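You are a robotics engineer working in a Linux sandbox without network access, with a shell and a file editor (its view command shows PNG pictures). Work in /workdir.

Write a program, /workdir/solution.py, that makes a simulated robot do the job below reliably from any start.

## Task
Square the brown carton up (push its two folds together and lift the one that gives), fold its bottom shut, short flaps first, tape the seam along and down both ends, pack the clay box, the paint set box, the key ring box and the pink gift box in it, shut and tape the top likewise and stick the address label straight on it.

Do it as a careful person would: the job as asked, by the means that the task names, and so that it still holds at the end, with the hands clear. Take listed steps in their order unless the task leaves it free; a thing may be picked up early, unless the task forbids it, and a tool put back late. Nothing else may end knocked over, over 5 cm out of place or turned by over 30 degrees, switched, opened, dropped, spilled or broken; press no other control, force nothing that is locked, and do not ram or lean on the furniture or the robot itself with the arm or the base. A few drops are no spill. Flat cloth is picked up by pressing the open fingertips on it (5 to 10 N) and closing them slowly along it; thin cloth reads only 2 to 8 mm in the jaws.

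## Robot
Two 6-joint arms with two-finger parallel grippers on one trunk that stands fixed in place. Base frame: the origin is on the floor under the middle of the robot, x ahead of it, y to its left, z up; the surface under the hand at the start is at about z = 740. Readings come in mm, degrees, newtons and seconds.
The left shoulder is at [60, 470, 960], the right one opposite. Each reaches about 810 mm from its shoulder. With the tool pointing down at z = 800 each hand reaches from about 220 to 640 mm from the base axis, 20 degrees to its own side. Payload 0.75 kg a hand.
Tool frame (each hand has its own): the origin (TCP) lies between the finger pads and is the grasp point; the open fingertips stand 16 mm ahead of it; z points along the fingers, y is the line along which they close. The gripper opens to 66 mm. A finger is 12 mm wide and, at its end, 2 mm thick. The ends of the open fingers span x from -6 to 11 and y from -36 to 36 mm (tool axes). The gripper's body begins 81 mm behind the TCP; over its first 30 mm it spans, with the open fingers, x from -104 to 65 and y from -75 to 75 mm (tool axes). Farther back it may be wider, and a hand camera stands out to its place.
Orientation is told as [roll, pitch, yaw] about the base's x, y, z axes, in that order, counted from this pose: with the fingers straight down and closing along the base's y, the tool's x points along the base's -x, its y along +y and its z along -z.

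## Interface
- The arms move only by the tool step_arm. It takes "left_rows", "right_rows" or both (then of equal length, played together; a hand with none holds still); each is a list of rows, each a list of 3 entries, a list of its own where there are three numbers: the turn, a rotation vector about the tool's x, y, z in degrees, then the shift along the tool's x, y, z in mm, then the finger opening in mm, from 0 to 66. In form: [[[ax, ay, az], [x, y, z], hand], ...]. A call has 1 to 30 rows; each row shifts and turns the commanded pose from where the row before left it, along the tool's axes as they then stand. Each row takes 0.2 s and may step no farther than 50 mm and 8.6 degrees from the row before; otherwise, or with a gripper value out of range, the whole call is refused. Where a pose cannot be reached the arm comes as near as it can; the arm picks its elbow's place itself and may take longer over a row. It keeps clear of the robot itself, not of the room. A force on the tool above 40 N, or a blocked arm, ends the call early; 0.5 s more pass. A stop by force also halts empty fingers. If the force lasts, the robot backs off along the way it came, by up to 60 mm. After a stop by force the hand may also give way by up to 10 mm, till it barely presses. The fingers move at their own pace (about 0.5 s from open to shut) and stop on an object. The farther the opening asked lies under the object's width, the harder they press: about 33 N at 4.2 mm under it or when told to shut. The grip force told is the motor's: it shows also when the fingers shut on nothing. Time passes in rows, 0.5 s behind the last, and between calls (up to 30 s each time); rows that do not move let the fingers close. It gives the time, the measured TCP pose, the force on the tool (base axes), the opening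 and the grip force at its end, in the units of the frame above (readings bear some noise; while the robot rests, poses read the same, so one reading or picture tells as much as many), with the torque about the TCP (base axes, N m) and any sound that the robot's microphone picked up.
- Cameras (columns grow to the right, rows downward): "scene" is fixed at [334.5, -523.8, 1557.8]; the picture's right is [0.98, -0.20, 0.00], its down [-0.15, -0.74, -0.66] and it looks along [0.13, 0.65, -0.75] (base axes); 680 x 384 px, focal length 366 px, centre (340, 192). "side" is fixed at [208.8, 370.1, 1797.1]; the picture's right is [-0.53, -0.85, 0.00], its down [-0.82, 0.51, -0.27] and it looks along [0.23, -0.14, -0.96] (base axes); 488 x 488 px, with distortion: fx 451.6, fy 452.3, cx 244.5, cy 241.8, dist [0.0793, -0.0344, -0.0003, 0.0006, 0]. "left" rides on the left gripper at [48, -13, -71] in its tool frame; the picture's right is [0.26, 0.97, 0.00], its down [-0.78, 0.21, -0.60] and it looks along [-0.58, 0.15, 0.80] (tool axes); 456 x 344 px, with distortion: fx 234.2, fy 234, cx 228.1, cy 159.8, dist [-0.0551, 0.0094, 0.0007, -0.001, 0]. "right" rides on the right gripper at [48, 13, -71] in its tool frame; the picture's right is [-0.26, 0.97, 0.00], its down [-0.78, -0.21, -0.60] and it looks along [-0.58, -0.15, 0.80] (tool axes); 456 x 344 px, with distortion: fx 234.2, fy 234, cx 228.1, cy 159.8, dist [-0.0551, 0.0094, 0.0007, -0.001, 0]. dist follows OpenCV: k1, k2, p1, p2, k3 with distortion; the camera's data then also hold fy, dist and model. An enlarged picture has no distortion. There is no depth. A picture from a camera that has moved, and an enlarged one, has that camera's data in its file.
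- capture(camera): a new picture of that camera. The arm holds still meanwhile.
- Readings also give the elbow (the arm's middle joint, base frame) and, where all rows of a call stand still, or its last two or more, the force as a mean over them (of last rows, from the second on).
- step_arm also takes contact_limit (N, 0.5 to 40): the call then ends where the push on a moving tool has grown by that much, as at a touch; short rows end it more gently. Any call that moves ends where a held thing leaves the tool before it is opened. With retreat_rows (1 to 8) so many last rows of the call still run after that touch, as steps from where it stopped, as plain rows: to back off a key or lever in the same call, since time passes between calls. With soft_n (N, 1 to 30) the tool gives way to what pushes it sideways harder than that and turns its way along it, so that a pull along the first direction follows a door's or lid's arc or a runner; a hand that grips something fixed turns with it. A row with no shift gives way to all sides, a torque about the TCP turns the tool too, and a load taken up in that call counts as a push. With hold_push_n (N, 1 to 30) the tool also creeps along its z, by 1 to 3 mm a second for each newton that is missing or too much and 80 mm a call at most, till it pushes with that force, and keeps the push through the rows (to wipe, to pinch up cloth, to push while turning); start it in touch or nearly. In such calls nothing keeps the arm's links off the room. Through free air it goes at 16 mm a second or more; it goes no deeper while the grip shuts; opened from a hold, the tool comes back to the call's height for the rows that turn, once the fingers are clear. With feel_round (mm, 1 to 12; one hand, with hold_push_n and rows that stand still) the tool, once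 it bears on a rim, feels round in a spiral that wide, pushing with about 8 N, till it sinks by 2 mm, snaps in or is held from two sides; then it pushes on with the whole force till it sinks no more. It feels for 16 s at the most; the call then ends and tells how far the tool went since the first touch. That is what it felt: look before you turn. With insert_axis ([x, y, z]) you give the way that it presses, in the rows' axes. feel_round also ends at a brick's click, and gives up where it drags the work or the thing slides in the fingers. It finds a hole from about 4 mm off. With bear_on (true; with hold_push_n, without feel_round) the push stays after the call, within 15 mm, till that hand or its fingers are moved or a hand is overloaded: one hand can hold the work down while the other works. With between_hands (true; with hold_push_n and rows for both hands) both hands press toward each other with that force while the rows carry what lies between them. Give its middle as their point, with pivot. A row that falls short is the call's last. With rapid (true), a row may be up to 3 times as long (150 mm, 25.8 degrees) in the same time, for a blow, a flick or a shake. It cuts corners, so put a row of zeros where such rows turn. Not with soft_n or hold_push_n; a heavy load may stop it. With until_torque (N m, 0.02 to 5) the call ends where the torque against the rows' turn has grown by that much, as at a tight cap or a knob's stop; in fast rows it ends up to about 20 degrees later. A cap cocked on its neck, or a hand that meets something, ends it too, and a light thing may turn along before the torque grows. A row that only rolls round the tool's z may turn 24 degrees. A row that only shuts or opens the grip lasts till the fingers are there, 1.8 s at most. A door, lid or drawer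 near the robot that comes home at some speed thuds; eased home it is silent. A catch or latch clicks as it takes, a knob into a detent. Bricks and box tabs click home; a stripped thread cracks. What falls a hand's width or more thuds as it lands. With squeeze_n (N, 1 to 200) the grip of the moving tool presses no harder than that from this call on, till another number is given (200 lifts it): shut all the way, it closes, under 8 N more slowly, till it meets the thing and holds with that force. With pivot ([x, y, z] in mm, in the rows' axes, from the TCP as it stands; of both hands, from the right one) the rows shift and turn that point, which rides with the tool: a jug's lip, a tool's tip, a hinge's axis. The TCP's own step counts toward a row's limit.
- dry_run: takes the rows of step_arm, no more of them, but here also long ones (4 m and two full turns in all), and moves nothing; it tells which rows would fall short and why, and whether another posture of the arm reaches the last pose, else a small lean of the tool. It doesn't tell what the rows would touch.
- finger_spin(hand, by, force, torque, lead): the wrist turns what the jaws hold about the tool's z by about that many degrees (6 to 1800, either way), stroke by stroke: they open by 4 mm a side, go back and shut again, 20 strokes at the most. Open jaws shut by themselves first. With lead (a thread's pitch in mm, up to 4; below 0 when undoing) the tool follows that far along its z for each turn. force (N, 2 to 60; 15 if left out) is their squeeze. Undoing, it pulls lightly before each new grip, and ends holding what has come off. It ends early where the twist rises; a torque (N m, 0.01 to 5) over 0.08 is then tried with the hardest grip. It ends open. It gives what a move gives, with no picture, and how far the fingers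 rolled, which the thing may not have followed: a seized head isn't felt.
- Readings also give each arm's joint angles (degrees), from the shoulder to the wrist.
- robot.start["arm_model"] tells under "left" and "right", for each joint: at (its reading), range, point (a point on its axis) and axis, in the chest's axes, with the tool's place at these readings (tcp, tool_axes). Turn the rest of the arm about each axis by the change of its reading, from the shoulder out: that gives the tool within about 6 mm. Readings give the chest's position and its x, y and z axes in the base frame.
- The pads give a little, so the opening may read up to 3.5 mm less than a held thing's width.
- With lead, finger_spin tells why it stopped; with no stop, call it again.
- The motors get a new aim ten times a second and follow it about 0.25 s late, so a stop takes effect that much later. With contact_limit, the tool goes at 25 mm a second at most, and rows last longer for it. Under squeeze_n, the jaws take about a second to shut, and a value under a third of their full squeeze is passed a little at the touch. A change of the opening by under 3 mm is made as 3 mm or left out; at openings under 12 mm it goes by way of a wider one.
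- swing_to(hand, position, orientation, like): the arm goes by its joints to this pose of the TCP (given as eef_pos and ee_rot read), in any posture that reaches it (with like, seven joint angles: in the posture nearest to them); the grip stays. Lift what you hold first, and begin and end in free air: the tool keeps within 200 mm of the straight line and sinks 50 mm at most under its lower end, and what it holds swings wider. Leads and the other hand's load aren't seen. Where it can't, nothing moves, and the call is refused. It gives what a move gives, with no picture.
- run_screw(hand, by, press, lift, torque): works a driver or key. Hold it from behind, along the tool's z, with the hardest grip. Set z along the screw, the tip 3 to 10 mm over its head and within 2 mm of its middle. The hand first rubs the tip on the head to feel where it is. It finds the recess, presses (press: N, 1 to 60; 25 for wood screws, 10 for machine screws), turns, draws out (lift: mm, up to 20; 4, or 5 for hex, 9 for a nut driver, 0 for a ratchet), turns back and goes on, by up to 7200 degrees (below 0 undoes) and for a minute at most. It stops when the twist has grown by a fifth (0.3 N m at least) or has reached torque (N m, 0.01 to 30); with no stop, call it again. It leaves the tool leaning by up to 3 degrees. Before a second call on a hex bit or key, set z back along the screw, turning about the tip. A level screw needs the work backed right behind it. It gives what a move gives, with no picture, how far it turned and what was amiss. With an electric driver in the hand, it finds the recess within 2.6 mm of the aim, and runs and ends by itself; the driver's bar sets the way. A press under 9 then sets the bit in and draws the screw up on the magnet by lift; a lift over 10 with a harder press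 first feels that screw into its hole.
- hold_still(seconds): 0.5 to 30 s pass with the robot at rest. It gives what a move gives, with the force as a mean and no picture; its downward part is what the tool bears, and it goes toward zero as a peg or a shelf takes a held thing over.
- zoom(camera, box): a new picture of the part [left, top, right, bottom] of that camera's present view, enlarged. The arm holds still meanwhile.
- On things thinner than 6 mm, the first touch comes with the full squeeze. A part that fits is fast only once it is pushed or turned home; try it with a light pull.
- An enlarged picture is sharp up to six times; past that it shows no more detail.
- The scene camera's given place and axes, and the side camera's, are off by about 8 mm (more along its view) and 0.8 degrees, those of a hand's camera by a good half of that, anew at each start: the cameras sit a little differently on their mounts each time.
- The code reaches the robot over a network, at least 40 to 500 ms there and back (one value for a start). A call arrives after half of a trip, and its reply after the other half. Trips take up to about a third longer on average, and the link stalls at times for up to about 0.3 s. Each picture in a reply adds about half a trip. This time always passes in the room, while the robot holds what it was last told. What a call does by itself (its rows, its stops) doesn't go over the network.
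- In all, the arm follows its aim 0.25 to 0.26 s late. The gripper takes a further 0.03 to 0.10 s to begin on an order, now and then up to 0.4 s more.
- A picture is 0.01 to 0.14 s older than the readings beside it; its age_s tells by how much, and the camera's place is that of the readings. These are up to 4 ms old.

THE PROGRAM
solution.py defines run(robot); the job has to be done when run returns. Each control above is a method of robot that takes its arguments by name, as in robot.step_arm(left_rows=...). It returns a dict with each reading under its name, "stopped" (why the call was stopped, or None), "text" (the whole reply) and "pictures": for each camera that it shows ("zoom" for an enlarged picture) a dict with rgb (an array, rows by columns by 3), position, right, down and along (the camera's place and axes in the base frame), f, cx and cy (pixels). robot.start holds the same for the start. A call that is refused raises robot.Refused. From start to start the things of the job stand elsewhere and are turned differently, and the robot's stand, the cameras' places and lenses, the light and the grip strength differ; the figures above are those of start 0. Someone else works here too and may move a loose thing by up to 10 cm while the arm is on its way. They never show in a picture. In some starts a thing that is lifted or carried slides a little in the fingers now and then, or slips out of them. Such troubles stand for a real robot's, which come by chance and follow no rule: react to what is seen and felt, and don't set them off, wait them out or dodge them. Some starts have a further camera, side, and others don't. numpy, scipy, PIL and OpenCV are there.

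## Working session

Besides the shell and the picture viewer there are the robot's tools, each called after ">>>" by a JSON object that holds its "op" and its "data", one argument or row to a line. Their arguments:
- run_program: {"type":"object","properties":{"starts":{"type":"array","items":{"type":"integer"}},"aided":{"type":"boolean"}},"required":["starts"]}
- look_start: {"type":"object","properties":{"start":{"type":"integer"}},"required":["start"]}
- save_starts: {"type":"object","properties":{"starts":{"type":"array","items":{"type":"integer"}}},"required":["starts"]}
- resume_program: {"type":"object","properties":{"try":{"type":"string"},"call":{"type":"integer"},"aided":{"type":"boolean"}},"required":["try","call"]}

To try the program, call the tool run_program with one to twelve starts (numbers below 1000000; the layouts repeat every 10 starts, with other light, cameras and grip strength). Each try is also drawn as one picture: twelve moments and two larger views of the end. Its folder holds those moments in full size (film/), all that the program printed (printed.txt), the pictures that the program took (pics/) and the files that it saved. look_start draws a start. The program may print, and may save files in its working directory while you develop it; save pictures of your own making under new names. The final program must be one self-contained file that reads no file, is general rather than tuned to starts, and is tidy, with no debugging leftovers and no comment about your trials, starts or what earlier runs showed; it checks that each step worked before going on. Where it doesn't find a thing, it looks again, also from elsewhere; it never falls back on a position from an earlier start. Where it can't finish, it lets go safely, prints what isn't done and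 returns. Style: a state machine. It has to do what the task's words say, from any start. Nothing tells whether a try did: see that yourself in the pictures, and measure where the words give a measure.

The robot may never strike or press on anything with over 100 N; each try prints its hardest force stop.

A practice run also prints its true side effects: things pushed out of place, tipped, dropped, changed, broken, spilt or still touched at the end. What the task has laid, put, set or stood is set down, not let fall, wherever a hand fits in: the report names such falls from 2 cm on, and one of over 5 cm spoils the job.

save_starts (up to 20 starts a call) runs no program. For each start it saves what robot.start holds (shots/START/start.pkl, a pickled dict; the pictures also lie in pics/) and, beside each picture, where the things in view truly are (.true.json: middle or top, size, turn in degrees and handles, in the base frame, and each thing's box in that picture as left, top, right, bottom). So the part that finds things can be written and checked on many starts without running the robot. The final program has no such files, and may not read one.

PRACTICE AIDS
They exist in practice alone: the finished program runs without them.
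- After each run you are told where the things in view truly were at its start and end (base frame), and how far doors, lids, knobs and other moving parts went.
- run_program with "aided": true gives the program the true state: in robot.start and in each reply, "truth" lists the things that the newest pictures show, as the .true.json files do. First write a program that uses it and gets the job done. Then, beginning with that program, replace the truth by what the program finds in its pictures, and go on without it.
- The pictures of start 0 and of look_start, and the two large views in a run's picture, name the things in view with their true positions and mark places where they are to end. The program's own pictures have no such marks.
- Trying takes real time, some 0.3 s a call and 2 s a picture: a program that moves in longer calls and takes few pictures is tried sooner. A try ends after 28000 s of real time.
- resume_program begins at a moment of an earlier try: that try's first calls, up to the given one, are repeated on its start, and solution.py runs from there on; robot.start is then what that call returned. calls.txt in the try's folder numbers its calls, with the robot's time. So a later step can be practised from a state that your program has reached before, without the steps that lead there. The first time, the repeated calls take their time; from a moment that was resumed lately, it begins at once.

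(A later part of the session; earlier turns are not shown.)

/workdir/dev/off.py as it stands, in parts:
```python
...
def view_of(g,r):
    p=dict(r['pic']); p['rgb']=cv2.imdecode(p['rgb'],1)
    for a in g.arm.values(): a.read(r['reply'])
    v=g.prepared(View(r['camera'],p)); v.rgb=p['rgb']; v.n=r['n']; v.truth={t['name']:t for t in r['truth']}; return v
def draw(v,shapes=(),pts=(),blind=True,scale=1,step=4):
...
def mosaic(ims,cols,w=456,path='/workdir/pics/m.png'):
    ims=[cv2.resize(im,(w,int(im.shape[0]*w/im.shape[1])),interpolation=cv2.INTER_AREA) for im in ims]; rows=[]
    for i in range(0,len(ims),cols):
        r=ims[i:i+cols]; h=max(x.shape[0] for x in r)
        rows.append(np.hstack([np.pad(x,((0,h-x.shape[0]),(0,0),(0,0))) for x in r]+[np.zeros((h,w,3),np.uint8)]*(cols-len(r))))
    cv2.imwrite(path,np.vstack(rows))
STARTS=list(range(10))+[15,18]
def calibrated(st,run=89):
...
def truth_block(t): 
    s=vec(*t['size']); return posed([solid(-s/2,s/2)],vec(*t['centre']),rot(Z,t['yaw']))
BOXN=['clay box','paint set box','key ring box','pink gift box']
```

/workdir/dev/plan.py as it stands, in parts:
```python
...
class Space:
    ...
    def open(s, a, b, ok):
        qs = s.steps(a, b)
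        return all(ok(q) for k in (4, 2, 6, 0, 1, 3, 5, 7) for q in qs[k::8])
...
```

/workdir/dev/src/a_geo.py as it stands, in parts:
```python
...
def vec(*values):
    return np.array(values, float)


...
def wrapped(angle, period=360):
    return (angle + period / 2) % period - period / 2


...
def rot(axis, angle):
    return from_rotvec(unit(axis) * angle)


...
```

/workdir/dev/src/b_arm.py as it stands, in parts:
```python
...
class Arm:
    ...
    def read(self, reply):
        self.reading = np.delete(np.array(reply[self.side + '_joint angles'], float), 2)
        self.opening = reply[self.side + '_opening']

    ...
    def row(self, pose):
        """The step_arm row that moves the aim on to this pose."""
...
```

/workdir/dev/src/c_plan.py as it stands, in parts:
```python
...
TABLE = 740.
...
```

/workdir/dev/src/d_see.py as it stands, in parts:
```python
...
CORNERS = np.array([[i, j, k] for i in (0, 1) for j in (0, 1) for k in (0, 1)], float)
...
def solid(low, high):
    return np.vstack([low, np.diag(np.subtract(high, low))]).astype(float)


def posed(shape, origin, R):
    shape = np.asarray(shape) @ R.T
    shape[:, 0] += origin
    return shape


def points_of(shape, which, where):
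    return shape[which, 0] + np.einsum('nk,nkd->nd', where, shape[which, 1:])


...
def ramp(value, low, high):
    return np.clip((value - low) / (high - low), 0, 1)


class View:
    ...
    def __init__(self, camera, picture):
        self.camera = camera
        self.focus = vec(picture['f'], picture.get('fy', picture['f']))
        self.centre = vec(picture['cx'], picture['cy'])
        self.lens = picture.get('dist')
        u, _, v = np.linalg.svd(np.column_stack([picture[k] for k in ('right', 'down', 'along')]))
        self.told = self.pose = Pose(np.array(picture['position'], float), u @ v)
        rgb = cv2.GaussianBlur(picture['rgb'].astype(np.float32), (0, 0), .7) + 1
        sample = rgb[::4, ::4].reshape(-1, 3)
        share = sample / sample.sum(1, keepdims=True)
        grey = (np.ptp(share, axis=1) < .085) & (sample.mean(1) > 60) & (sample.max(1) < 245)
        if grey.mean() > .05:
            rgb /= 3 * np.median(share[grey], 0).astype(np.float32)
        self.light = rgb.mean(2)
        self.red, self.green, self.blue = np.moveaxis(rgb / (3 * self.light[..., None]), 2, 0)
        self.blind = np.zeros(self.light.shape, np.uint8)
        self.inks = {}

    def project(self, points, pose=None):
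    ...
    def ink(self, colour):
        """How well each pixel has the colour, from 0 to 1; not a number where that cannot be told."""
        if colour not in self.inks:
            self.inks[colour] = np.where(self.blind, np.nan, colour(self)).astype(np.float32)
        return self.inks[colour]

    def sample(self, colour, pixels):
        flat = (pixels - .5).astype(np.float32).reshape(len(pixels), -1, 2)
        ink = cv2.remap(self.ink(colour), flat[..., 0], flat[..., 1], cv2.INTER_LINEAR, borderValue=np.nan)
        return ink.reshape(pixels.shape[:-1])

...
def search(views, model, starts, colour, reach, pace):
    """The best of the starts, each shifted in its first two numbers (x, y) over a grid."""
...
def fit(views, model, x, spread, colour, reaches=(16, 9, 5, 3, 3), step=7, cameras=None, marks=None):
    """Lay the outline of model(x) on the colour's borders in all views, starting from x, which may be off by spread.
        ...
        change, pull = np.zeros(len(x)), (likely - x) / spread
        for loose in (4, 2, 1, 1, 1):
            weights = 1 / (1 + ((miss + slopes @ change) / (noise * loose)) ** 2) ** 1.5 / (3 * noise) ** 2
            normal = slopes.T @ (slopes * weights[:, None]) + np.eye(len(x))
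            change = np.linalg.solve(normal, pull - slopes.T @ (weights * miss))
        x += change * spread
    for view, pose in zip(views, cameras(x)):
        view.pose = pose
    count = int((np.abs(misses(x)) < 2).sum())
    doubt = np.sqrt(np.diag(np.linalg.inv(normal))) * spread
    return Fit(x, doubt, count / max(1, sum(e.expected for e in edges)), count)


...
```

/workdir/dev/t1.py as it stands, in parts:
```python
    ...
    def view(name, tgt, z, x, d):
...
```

View /workdir/pics/m.png

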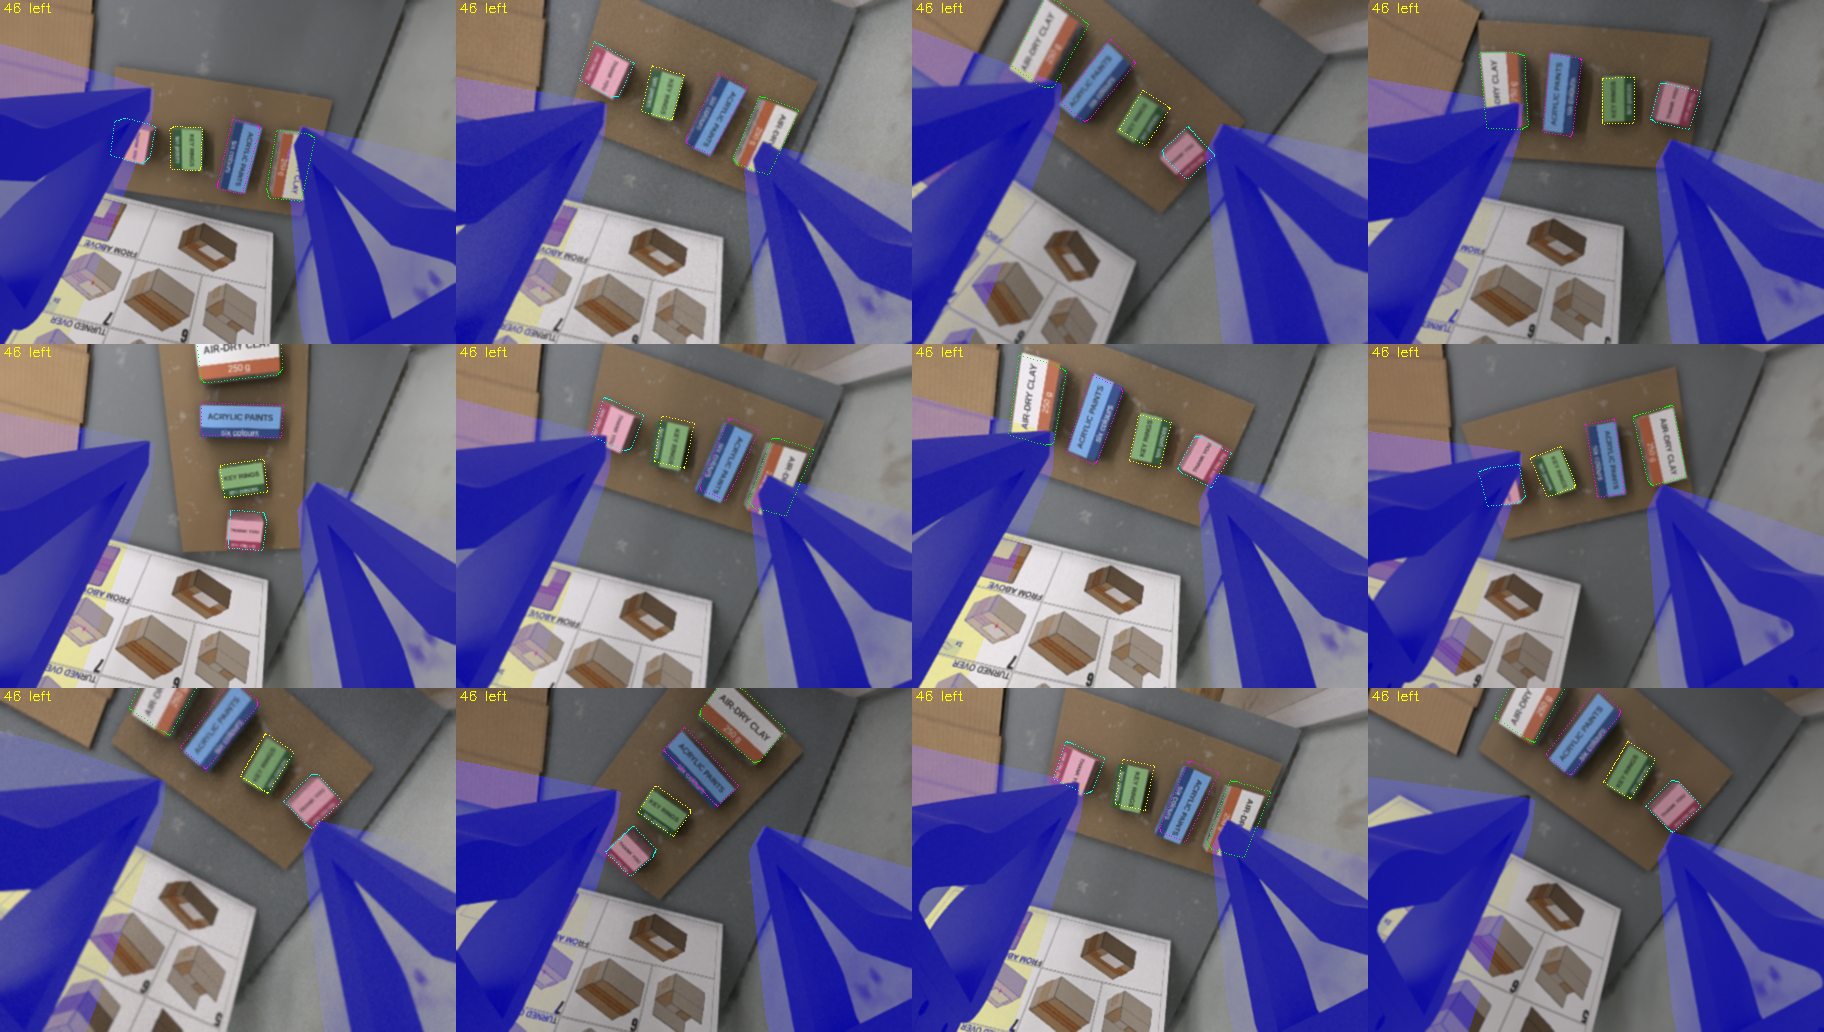

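```bash
cd /workdir/dev; sed -i 's/    count = int((np.abs(misses(x)) < 2).sum())/    count = int((np.abs(misses(x)[:sum(len(e.which) for e in edges)]) < 2).sum())/' src/d_see.py
cat > v10.py <<'EOF'
exec(open('off.py').read())
def mask(v,sh,er):
    m=np.zeros(v.light.shape,np.uint8); P=points_of(sh,np.zeros(8,int),CORNERS)
    cv2.fillConvexPoly(m,cv2.convexHull(np.clip(v.project(P),-3e3,3e3).astype(np.int32)),1)
    return (cv2.erode(m,np.ones((er,er))) if er>0 else cv2.dilate(m,np.ones((-er,-er))))>0
S={n:[] for n in BOXN+['board','table']}
for st in STARTS:
    g,R=calibrated(st)
    for v in [view_of(g,r) for r in R if r['state']=='survey' and (r['camera']=='left' or r['n'] in (61,62) )]:
        F=np.dstack([v.red-v.blue,v.green-(v.red+v.blue)/2,v.light]); ok=v.blind==0; allb=np.zeros_like(ok); er=5 if v.camera=='left' else 11
        for n in BOXN:
            S[n].append(F[mask(v,truth_block(g.T[n]),er)&ok][::3 if v.camera=='left' else 9]); allb|=mask(v,truth_block(g.T[n]),-er)
        b=truth_block(g.T['order ware board']); S['board'].append(F[mask(v,b,er)&ok&~allb][::9]); S['table'].append(F[~mask(v,b,-er)&mask(v,b,-41)&ok&~allb][::9])
ims=[]
for n in S:
    P=np.vstack(S[n]); row=[]
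    for b,rg in ((1,(-.2,.2)),(2,(0,255))):
        H=np.histogram2d(P[:,b],P[:,0],(200,300),(rg,(-.4,.5)))[0][::-1]; im=cv2.applyColorMap((np.log1p(H)/np.log1p(H.max())*255).astype(np.uint8),cv2.COLORMAP_JET)
        for x in np.arange(-.4,.5,.1): im[:,int((x+.4)/.9*300+.5)]//=2
        for y in (np.arange(-.15,.2,.05) if b==1 else range(50,255,50)): im[199-int((y-rg[0])/(rg[1]-rg[0])*200)]//=2
        cv2.putText(im,n,(3,12),0,.45,(255,255,255),1); row.append(im)
    ims.append(np.vstack(row))
mosaic(ims,3,600)
EOF
time python3 v10.py
```

```text
real	0m1.832s
user	0m1.966s
sys	0m0.072s
```

View /workdir/pics/m.png

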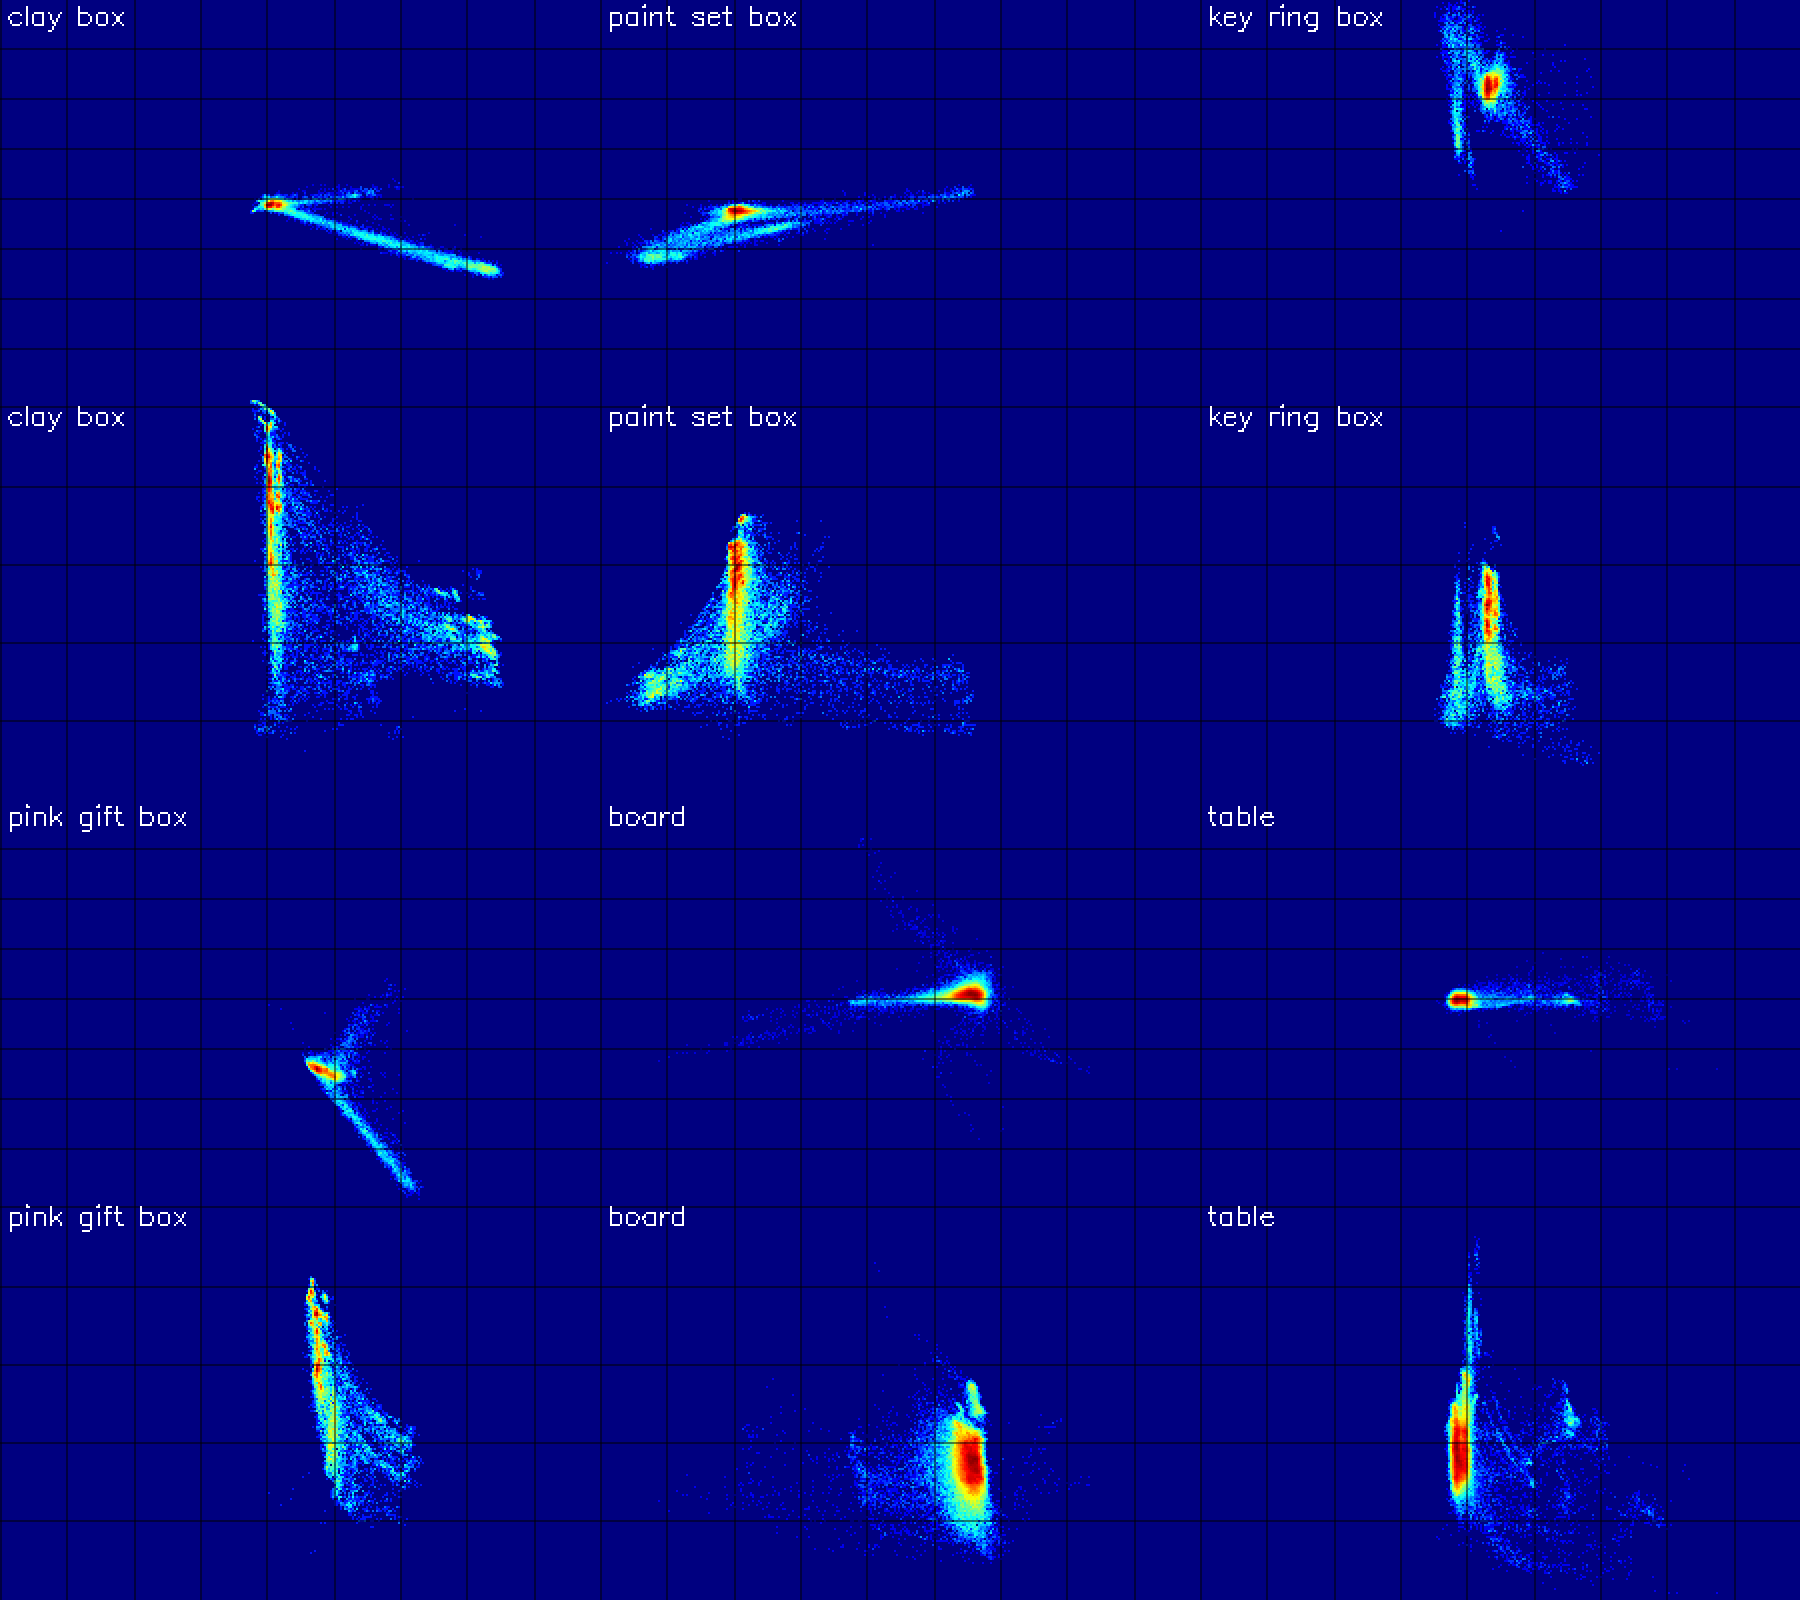

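```bash
cd /workdir/dev; cat gun.py; cat > v11.py <<'EOF'
exec(open('off.py').read())
ims=[]
for st in (0,3,7):
    g,R=calibrated(st)
    V=[view_of(g,r) for r in R if r['state']=='survey' and r['camera']=='right']
    for v in V[:4]:
        t=dict(g.T['address label']); t['size']=t['size'][:2]+[.5]
        ims.append(draw(v,[truth_block(t),truth_block(g.T['label feeder'])],blind=False))
mosaic(ims,4)
EOF
time python3 v11.py
```

```text
PIVOT = A(-194, 33.5, -15); NIP = A(0, 0, 8); GUN_MASS = .55; GUN_COM = A(-120, 50, -3)
def gun_axes(t, lean):
    gx = -Z*cos(lean)-t*sin(lean); gz = np.cross(Z, t)
    return np.column_stack([gx, np.cross(gz, gx), gz])
def gun_in_tool(slant):
    return rot(Y, slant)@np.column_stack([Z, -Y, X])
def gun_tool(C, G, slant):
    return at(C+G@PIVOT, G@gun_in_tool(slant).T, NIP)
def gun_state(g, h='right', log=True):
    if 'DRY' in os.environ: return NIP-gun_in_tool(86)@PIVOT, gun_in_tool(86)
    """gun pose in the tool frame from truth, taking gy = -tool y"""
    t = g.truth['red tape gun']; p, R = g.pose(h)
    v = R.T@(A(*t['centre'])-A(*t['handles'][0]))
    sl = math.degrees(math.atan2(v[0], v[2]))
    inpl = math.degrees(math.atan2(-v[1], math.hypot(v[0], v[2])))-10.25
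    Gt = gun_in_tool(sl)@rot(Z, inpl)
    Ot = R.T@(A(*t['centre'])-p) - Gt@A(-141.5, 50.5, 0)
    if log: g.log('    gun slant %.1f inplane %.1f' % (sl, inpl), 'pivot in gun', Gt.T@(NIP-Ot), 'open', g.r[h+'_opening'], 'roller', p+R@Ot, 'seen' if 'red tape gun' in g.seen else 'STALE')
    if 'DRY' in os.environ: Gt = gun_in_tool(86); Ot = NIP-Gt@PIVOT
    return Ot, Gt
def gun_balls(Ot, Gt):
    b = np.array([(0, 5, 0, 36), (-35, 15, 0, 38), (-110, 58, 0, 66), (-180, 33, 0, 30), (-280, 33, 0, 24)], float)
    b[:, :3] = b[:, :3]@Gt.T+Ot
    return b
def gun_arc(Cr, G, k, slant, yaw=0):
    c = Cr+G@A(10, 0, -29); K = rot(G[:, 1], k)
    p, R = gun_tool(c+K@(Cr-c), K@G, slant)
    return at(p+R@NIP, rot(Z, yaw)@R, NIP)
def peek(g, cam='side'):
    g.snap('x', cam=cam); os.remove(f's{g.k:03d}_x.jpg')
def propped(Cr, G0, k, rho, psi, slant, dz=0):
    G = rot(Z, psi)@G0@rot(Y, k)@rot(X, rho); d = G.T@-Z
    low = np.append(12.5*unit(d[:2]+A(1e-3, 0)), -29)
    return gun_tool(A(Cr[0], Cr[1], 740+dz)-Z*(G@low)[2], G, slant)
PROP = np.array([(0, 0, 0, 86), (22, 0, -10, 64), (40, 15, -20, 64), (52, 40, -26, 64), (62, 65, -28, 64)], float)
def prop_path(Cr, G0, a, b, dz=-2):
    return [propped(Cr, G0, *[np.interp(u, range(5), PROP[:, i]) for i in range(4)], dz*min(1, 3*u)) for u in np.linspace(a, b, 1+round(abs(b-a)*5))]
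PROP2 = np.array([(0, 0, 0, 0, 0), (16, -3, -21, -21, -30), (37, 16, -24, -37, -35), (53, 41, -32, -51, -33), (73, 62, -33, -65, -36)], float)
def prop2(Cr, yaw, dz, slant=86):
    out = []
    for u in np.linspace(0, 4, 21):
        k, rho, psi, ex, ey = [np.interp(u, range(5), PROP2[:, i]) for i in range(5)]
        out.append(propped(Cr+A(ex, ey, 0), rot(Z, yaw), k, rho, psi-yaw*min(1, u), slant, dz*min(1, 3*u)))
    return out
OVER, UNDER = A(28, 0, 84, 30, 15, -30), A(28, 0, 104, -20, -15, 20)
real	0m0.852s
user	0m0.963s
sys	0m0.084s
```

View /workdir/pics/m.png

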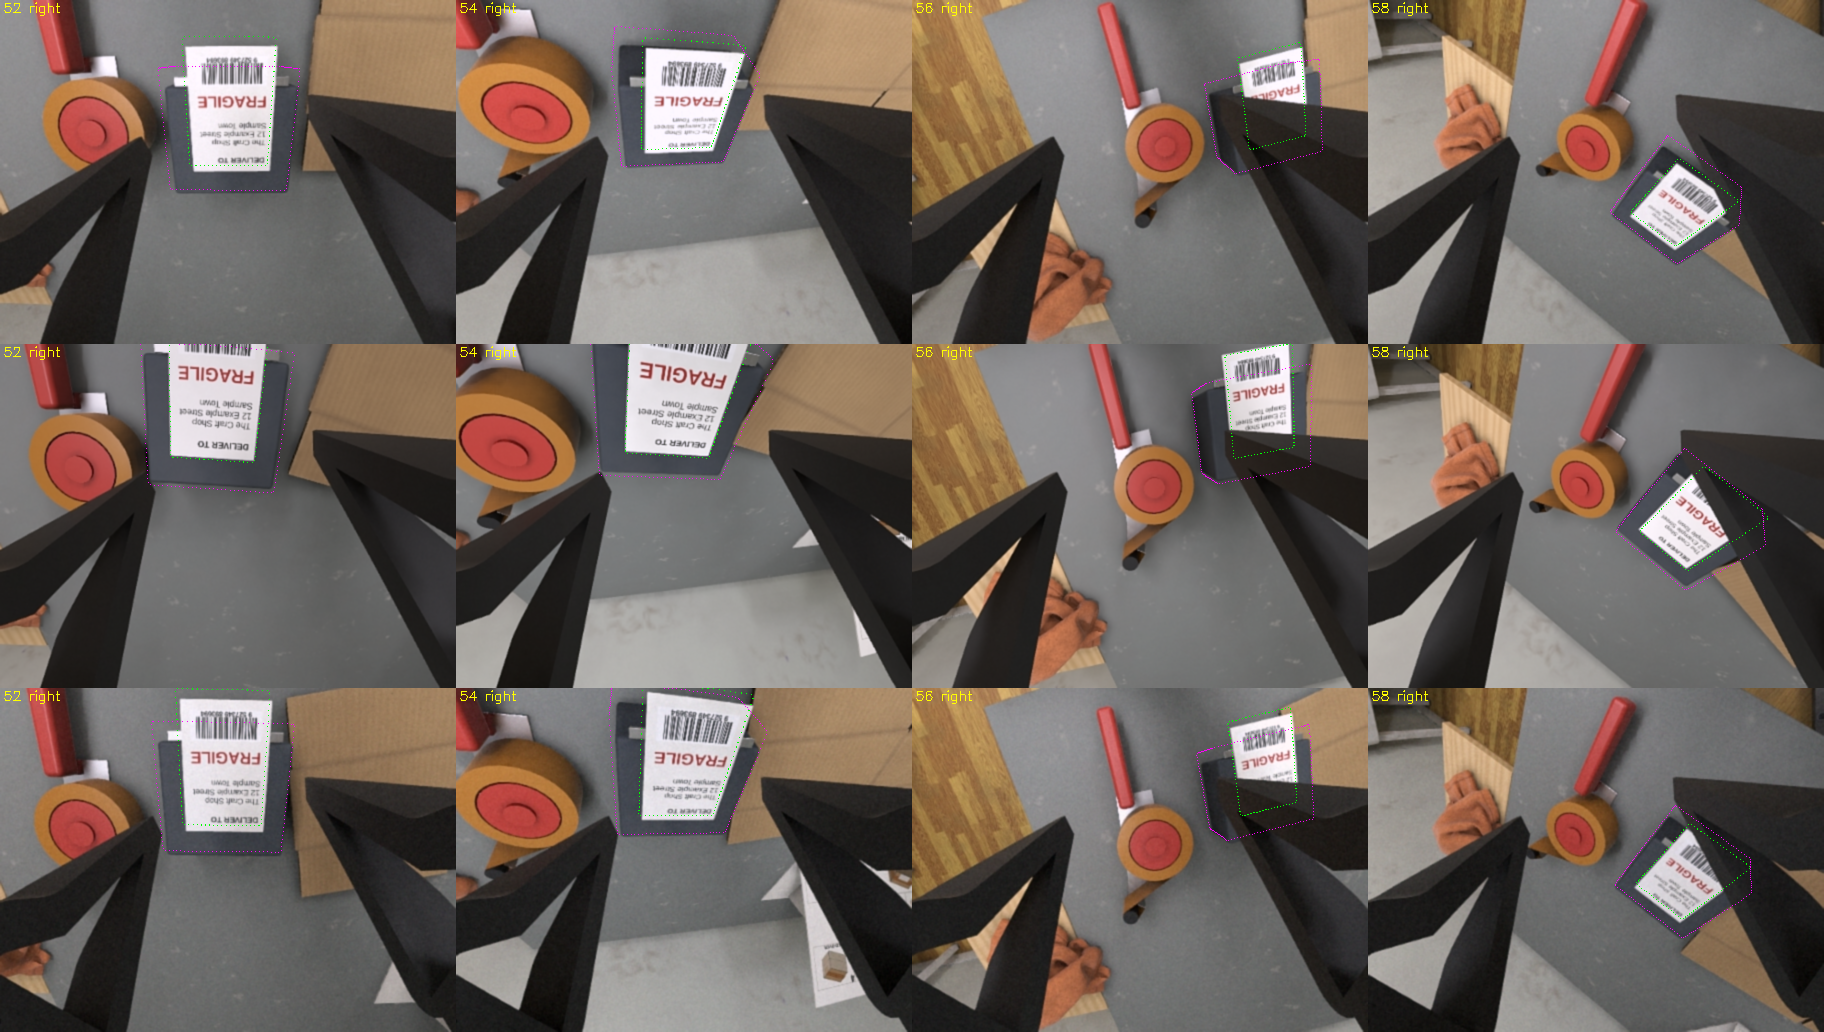

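```bash
cd /workdir/dev; cat > v12.py <<'EOF'
exec(open('off.py').read())
def red(view): return ramp(view.red-view.green-.6*(view.green-view.blue),.12,.26)
def disc(c,r,z0,z1): return np.vstack([posed([solid((-r,-.2*r,z0),(r,.2*r,z1))],vec(*c,0),rot(Z,a)) for a in np.arange(0,180,22.5)])
def gun(d): return np.vstack([[solid((d[0],d[2]-d[3]/2,d[4]),(d[1],d[2]+d[3]/2,d[5]))],disc(d[6:8],d[8],d[9]-1,d[9])])
d0=vec(-295,-175,33.5,22,-17,17,-110.5,58,38,25); ims=[]; X_=[]
for st in STARTS:
    g,R=calibrated(st); t=g.T['red tape gun']
    V=[view_of(g,r) for r in R if r['state']=='survey' and r['camera']=='right'][:4]
    O=vec(*t['centre'])-rot(Z,t['yaw'])@vec(-141.5,50.5,0)
    model=lambda x: posed(gun(x[4:]),vec(x[0],x[1],x[3]),rot(Z,x[2]))
    f=fit(V,model,np.append([O[0],O[1],t['yaw'],769],d0),[6,6,2,3,5,5,3,3,4,4,.01,.01,4,.01],red,(12,9,5,3,3),step=5)
    print(st,f.x[:4]-[O[0],O[1],t['yaw'],769],f.x[4:],round(f.share,2),f.count); X_.append(f.x[4:])
    if st in (0,3): 
        ims+=[draw(v,[model(f.x)],blind=False) for v in V[2:4]]+[cv2.cvtColor((np.nan_to_num(v.ink(red),nan=.3)*255).astype(np.uint8),8) for v in V[2:4]]
print(np.mean(X_,0))
mosaic(ims,4)
EOF
time python3 v12.py; ls ../runs/085*/ | head -80 | tr '\n' ' '
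```

```text
0 [14.    7.71  0.77 -0.48] [-297.03 -170.65   31.29   21.4   -13.31   12.12 -110.5    58.     36.93   25.  ] 0.94 340
1 [ 6.14  3.98  0.46 -0.44] [-297.57 -168.68   31.78   21.16  -12.4    12.65 -110.5    58.     37.09   25.  ] 0.92 327
2 [ 5.48 -0.41  0.1  -0.62] [-297.18 -170.13   30.39   19.29  -16.09   12.38 -110.5    58.     36.79   25.  ] 0.96 298
3 [ 5.8   3.04  0.73 -1.65] [-295.27 -169.77   31.11   20.61  -14.73   14.7  -110.5    58.     37.04   25.  ] 0.93 301
4 [ 6.77  0.4   0.2  -1.31] [-296.43 -170.75   31.94   20.5   -14.3    13.44 -110.5    58.     36.45   25.  ] 0.95 329
5 [ 2.55 -4.4   0.04 -2.74] [-296.51 -170.08   31.39   20.52  -14.26   12.25 -110.5    58.     36.74   25.  ] 0.95 332
6 [ 6.31  3.31 -0.16 -0.67] [-294.27 -171.68   31.41   21.38  -12.85   12.62 -110.5    58.     37.24   25.  ] 0.95 340
7 [13.4   4.89  0.24 -0.58] [-296.96 -171.     31.18   20.66  -14.09   14.33 -110.5    58.     37.06   25.  ] 0.97 333
8 [17.23  7.07  0.03 -0.7 ] [-295.01 -173.27   30.91   21.25  -15.64   13.7  -110.5    58.     37.2    25.  ] 0.94 275
9 [ 1.84 -1.47 -0.2  -0.46] [-295.16 -169.76   31.95   21.47  -12.35   13.33 -110.5    58.     36.75   25.  ] 0.94 316
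15 [ 3.68 -4.49  0.02 -1.85] [-295.98 -170.69   31.7    20.44  -14.4    12.26 -110.5    58.     36.55   25.  ] 0.94 333
18 [18.44  7.49  0.05 -1.43] [-295.08 -172.37   30.24   21.48  -15.78   14.13 -110.5    58.     37.06   25.  ] 0.93 280
[-296.04 -170.74   31.27   20.85  -14.18   13.16 -110.5    58.     36.91   25.  ]
D.pkl calls.txt ck_cut.pkl ck_hold.pkl film film.png log.txt pics printed.txt s001_h.jpg s002_h.jpg s003_h.jpg s004_h.jpg s005_h.jpg s006_h.jpg s007_h.jpg s008_h.jpg s009_h.jpg s010_h.jpg s011_h.jpg s012_h.jpg s013_h.jpg s014_h.jpg s015_h.jpg s016_h.jpg s017_h.jpg s018_h.jpg s019_h.jpg s020_wall.jpg s021_h.jpg s022_h.jpg s023_h.jpg s024_hold.jpg s025_h.jpg s026_h.jpg s027_h.jpg s028_h.jpg s029_h.jpg s030_h.jpg s031_h.jpg s032_h.jpg s033_h.jpg s034_h.jpg s035_h.jpg s036_done.jpg s037_h.jpg solution.py 
real	0m3.205s
user	0m3.342s
sys	0m0.064s
```

View /workdir/pics/m.png

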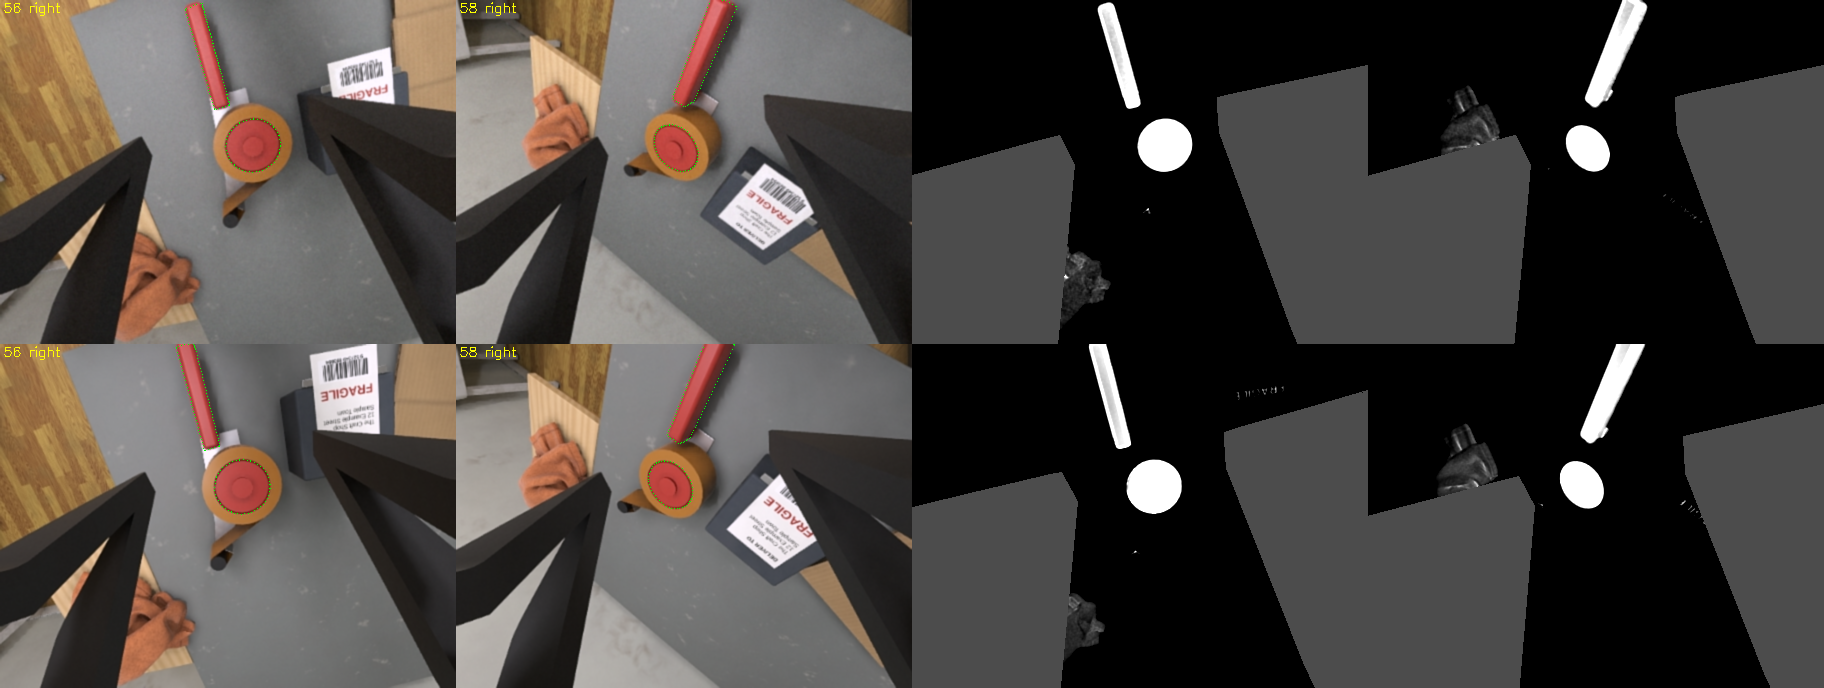

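```bash
cd /workdir/dev; cat >> src/d_see.py <<'EOF'
def green_over(view):
    return view.green - (view.red + view.blue) / 2


def blue(view):
    return ramp(view.blue - view.red, .03, .11)


def green(view):
    return ramp(green_over(view), .025, .07)


def pink(view):
    warm = view.red - view.blue
    return ramp(-green_over(view) - .2 * warm, .015, .04) * ramp(warm, 0, .04)


def red(view):
    return ramp(view.red - view.green - .6 * (view.green - view.blue), .12, .26)


def white(view):
    return ramp(view.light / view.ground, 1.2, 1.6) * ramp(-np.abs(green_over(view)), -.05, -.03) * (1 - blue(view))


def white_and_orange(view):
    warm = view.red - view.blue
    return np.maximum(white(view), ramp(-green_over(view), .01, .035) * ramp(warm, .05, .12) * (1 - pink(view)))


def disc(centre, radius):
    bar = [solid((-radius, -.2 * radius, -1), (radius, .2 * radius, 0))]
    return np.vstack([posed(bar, centre, rot(Z, angle)) for angle in np.arange(0, 180, 22.5)])


def box(size):
    return np.array([solid(vec(*size) * vec(-.5, -.5, 0), vec(*size) * vec(.5, .5, 1))])


class Kind(NamedTuple):
    """A thing that lies flat: its shape in its colour, the height of its origin, and the headings it may have."""
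    shape: np.ndarray
    colour: object
    height: float
    headings: range

    def at(self, x):
        """x: the origin's x and y, the heading, the origin's height."""
        return posed(self.shape, vec(x[0], x[1], x[3]), rot(Z, x[2]))


CLAY, PAINT, KEYS, GIFT = 'clay box', 'paint set box', 'key ring box', 'pink gift box'
LABEL, GUN = 'address label', 'tape gun'
SIZES = {CLAY: (100, 50, 32), PAINT: (105, 40, 28), KEYS: (62, 44, 24), GIFT: (52, 48, 36), LABEL: (114, 76, .5)}
KINDS = {name: Kind(box(SIZES[name]), colour, TABLE + 9, range(0, 180, 12))
         for name, colour in ((CLAY, white_and_orange), (PAINT, blue), (KEYS, green), (GIFT, pink))}
KINDS[LABEL] = Kind(box(SIZES[LABEL]), white, TABLE + 75, range(-60, 61, 10))
# The gun's frame: the origin in the roller, x from the handle toward the roller, y toward the roll.
KINDS[GUN] = Kind(np.vstack([[solid((-294, 22.5, -13.5), (-169, 43.5, 13.5))], disc(vec(-108.5, 59.5, 25), 37)]),
                  red, TABLE + 29, range(-60, 61, 6))


def locate(views, name, near, reach):
    """Find a thing within reach of a point."""
    kind = KINDS[name]
    x = search(views, kind.at, [vec(*near[:2], a, kind.height) for a in kind.headings], kind.colour, reach, 7)
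    return fit(views, kind.at, x, (15, 15, 12, 3), kind.colour, (12, 8, 5, 3, 3), step=5)


EOF
python3 - <<'EOF'
s=open('/workdir/dev/src/d_see.py').read()
s=s.replace("""        self.blind = np.zeros(self.light.shape, np.uint8)
""","""        self.blind = np.zeros(self.light.shape, np.uint8)
        self.ground = np.median(sample.mean(1)[sample.mean(1) > 60])
""")
open('/workdir/dev/src/d_see.py','w').write(s)
EOF
cat > v13.py <<'EOF'
exec(open('off.py').read())
ims=[]
for st in STARTS:
    g,R=calibrated(st); S=[view_of(g,r) for r in R if r['state']=='survey']; out=[]; t0=time.time()
    for n in BOXN+[LABEL,GUN]:
        t=g.T.get(n) or g.T['red tape gun']; O=vec(*t['centre']); yaw=t['yaw']+(90 if n==LABEL else 0)
        if n==GUN: O=O-rot(Z,yaw)@vec(-141.5,50.5,0)
        V=[v for v in S if v.camera==('left' if n in BOXN else 'right')][:4]
        f=locate(V,n,vec(460,430) if n in BOXN else vec(470,-250) if n==LABEL else vec(590,-450),200 if n in BOXN else 140)
        out.append('%s %5.1f %5.1f %4.1f %4.1f %.2f %3d|'%(n[:2],*(f.x[:2]-O[:2]),wrapped(f.x[2]-yaw,180),f.x[3]-KINDS[n].height,f.share,f.count))
        if n in (CLAY,) and st<6: ims+=[draw(V[1],[KINDS[n].at(f.x)],blind=False),cv2.cvtColor((np.nan_to_num(V[1].ink(KINDS[n].colour),nan=.3)*255).astype(np.uint8),8)]
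    print('%2d'%st,*out,round(time.time()-t0,1))
mosaic(ims,4)
EOF
time python3 v13.py
```

```text
 0 cl   1.5  10.7  0.6 -2.6 0.34  36| pa  -1.2   4.1  0.6  2.1 0.96 134| ke  -0.8   3.3  0.5  2.2 0.82  82| pi   1.0   2.7 89.9  1.5 0.59  47| ad   6.7   2.8  0.8 -0.8 1.00 428| ta  12.2   6.3  0.8 -0.6 0.95 335| 4.1
 1 cl   2.8  -0.9  0.8 -0.0 0.42  53| pa   3.2   0.9 -0.0  0.1 0.99 136| ke   2.9   0.3 -0.3  1.3 0.78  76| pi   2.9   1.6 -0.2 -0.7 0.78  69| ad   2.2  -0.1  0.2 -1.4 1.00 434| ta   4.4   2.4  0.4 -0.8 0.92 326| 3.3
 2 cl   5.1  -1.1  0.4  0.4 0.71  53| pa   5.4  -2.1 -0.2  1.3 0.93 128| ke   5.1  -3.4 -0.3  1.9 0.88  86| pi   6.0  -2.0 -1.0  0.7 0.98  97| ad   1.6  -3.0 -0.7  0.1 0.99 425| ta   4.2  -1.6  0.3 -1.3 0.93 294| 3.4
 3 cl   0.2  -3.9  5.7 -0.4 0.46  41| pa  -1.4  -0.2  0.2  1.0 0.96 137| ke  -2.3  -0.9 -0.1  3.4 0.99 108| pi  -2.8  -0.4  0.6  1.5 0.98 104| ad  -1.0  -1.1  0.7 -2.3 0.99 327| ta   4.5   2.1  1.0 -2.0 0.94 307| 3.3
 4 cl   4.0  -1.0  0.2 -0.8 0.71  79| pa   2.7  -1.5  0.2 -1.1 0.96 119| ke   1.9  -2.7  0.3  0.5 0.90  98| pi   4.0  -2.8 -0.1  0.2 0.98 118| ad   1.4  -3.0 -0.1 -2.0 1.00 434| ta   5.1  -1.5 -0.0 -2.1 0.94 323| 3.3
 5 cl   8.1  -7.1  0.3 -1.4 0.41  52| pa   6.7  -5.2  0.1 -0.0 0.99 132| ke   6.3  -4.5 -1.7  1.7 0.74  86| pi   5.3  -5.1 -0.5 -0.1 0.85  83| ad  -0.5  -7.3 -0.3 -2.7 0.99 390| ta   1.2  -6.1  0.0 -3.6 0.94 329| 3.4
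 6 cl  -3.9   2.4 -0.3 -1.6 0.71  58| pa  -3.1   1.6 -0.5 -0.4 0.99 134| ke  -3.4  -0.2 -0.3  1.8 0.89  81| pi  -3.0   1.0 -0.4 -0.3 0.99  98| ad   0.7   1.5 -0.2 -0.5 0.98 413| ta   4.0   1.9 -0.2 -0.2 0.96 343| 3.4
 7 cl   3.1   1.8  0.3 -2.1 0.55  87| pa   2.0   3.9  0.4 -0.5 0.91 126| ke   0.6   3.9  0.7  1.2 0.96  95| pi   2.9   0.3 -89.9 -0.1 0.72  48| ad   6.9   2.5 -0.1 -0.8 0.99 422| ta  11.4   3.8  0.4 -0.5 0.96 323| 3.2
 8 cl   4.2   6.3  0.5  0.7 0.54  50| pa   4.0   4.7  0.2  0.7 0.97 125| ke   2.6   2.9 -0.7  1.7 0.83 100| pi   2.0   3.8 -0.1 -0.5 0.99  99| ad  11.5   4.9  0.7 -0.9 0.99 302| ta  15.5   6.2  0.4 -0.2 0.97 288| 3.4
 9 cl   6.1  -3.7 -0.4  0.7 0.56  61| pa   5.6  -2.4 -0.7  1.3 0.98 128| ke   4.5  -3.4 -0.8  2.3 0.93  90| pi   6.4  -4.2 -86.1  0.6 0.75  74| ad  -0.9  -3.4 -0.4 -1.1 0.94 402| ta  -0.3  -3.0 -0.3 -0.3 0.94 317| 3.4
15 cl   7.9  -7.4 -0.2 -0.8 0.41  52| pa   7.0  -5.7 -0.1 -0.6 0.99 136| ke   5.9  -5.4 -0.2  1.9 0.76  90| pi   5.4  -5.0 -0.2  0.1 0.81  65| ad  -0.2  -7.4 -0.3 -2.9 0.99 396| ta   2.0  -6.3 -0.1 -2.6 0.94 326| 3.4
18 cl   3.7   7.7  0.6  1.3 0.58  59| pa   4.3   4.9  0.5  1.3 0.92 126| ke   2.2   4.2  0.6  1.4 0.96  94| pi   1.1   3.7 -0.2  0.8 0.98  99| ad  11.4   5.0  0.5 -1.5 0.96 338| ta  17.0   7.8  0.9 -0.6 0.92 274| 3.3
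real	0m43.753s
user	0m43.138s
sys	0m0.876s
```

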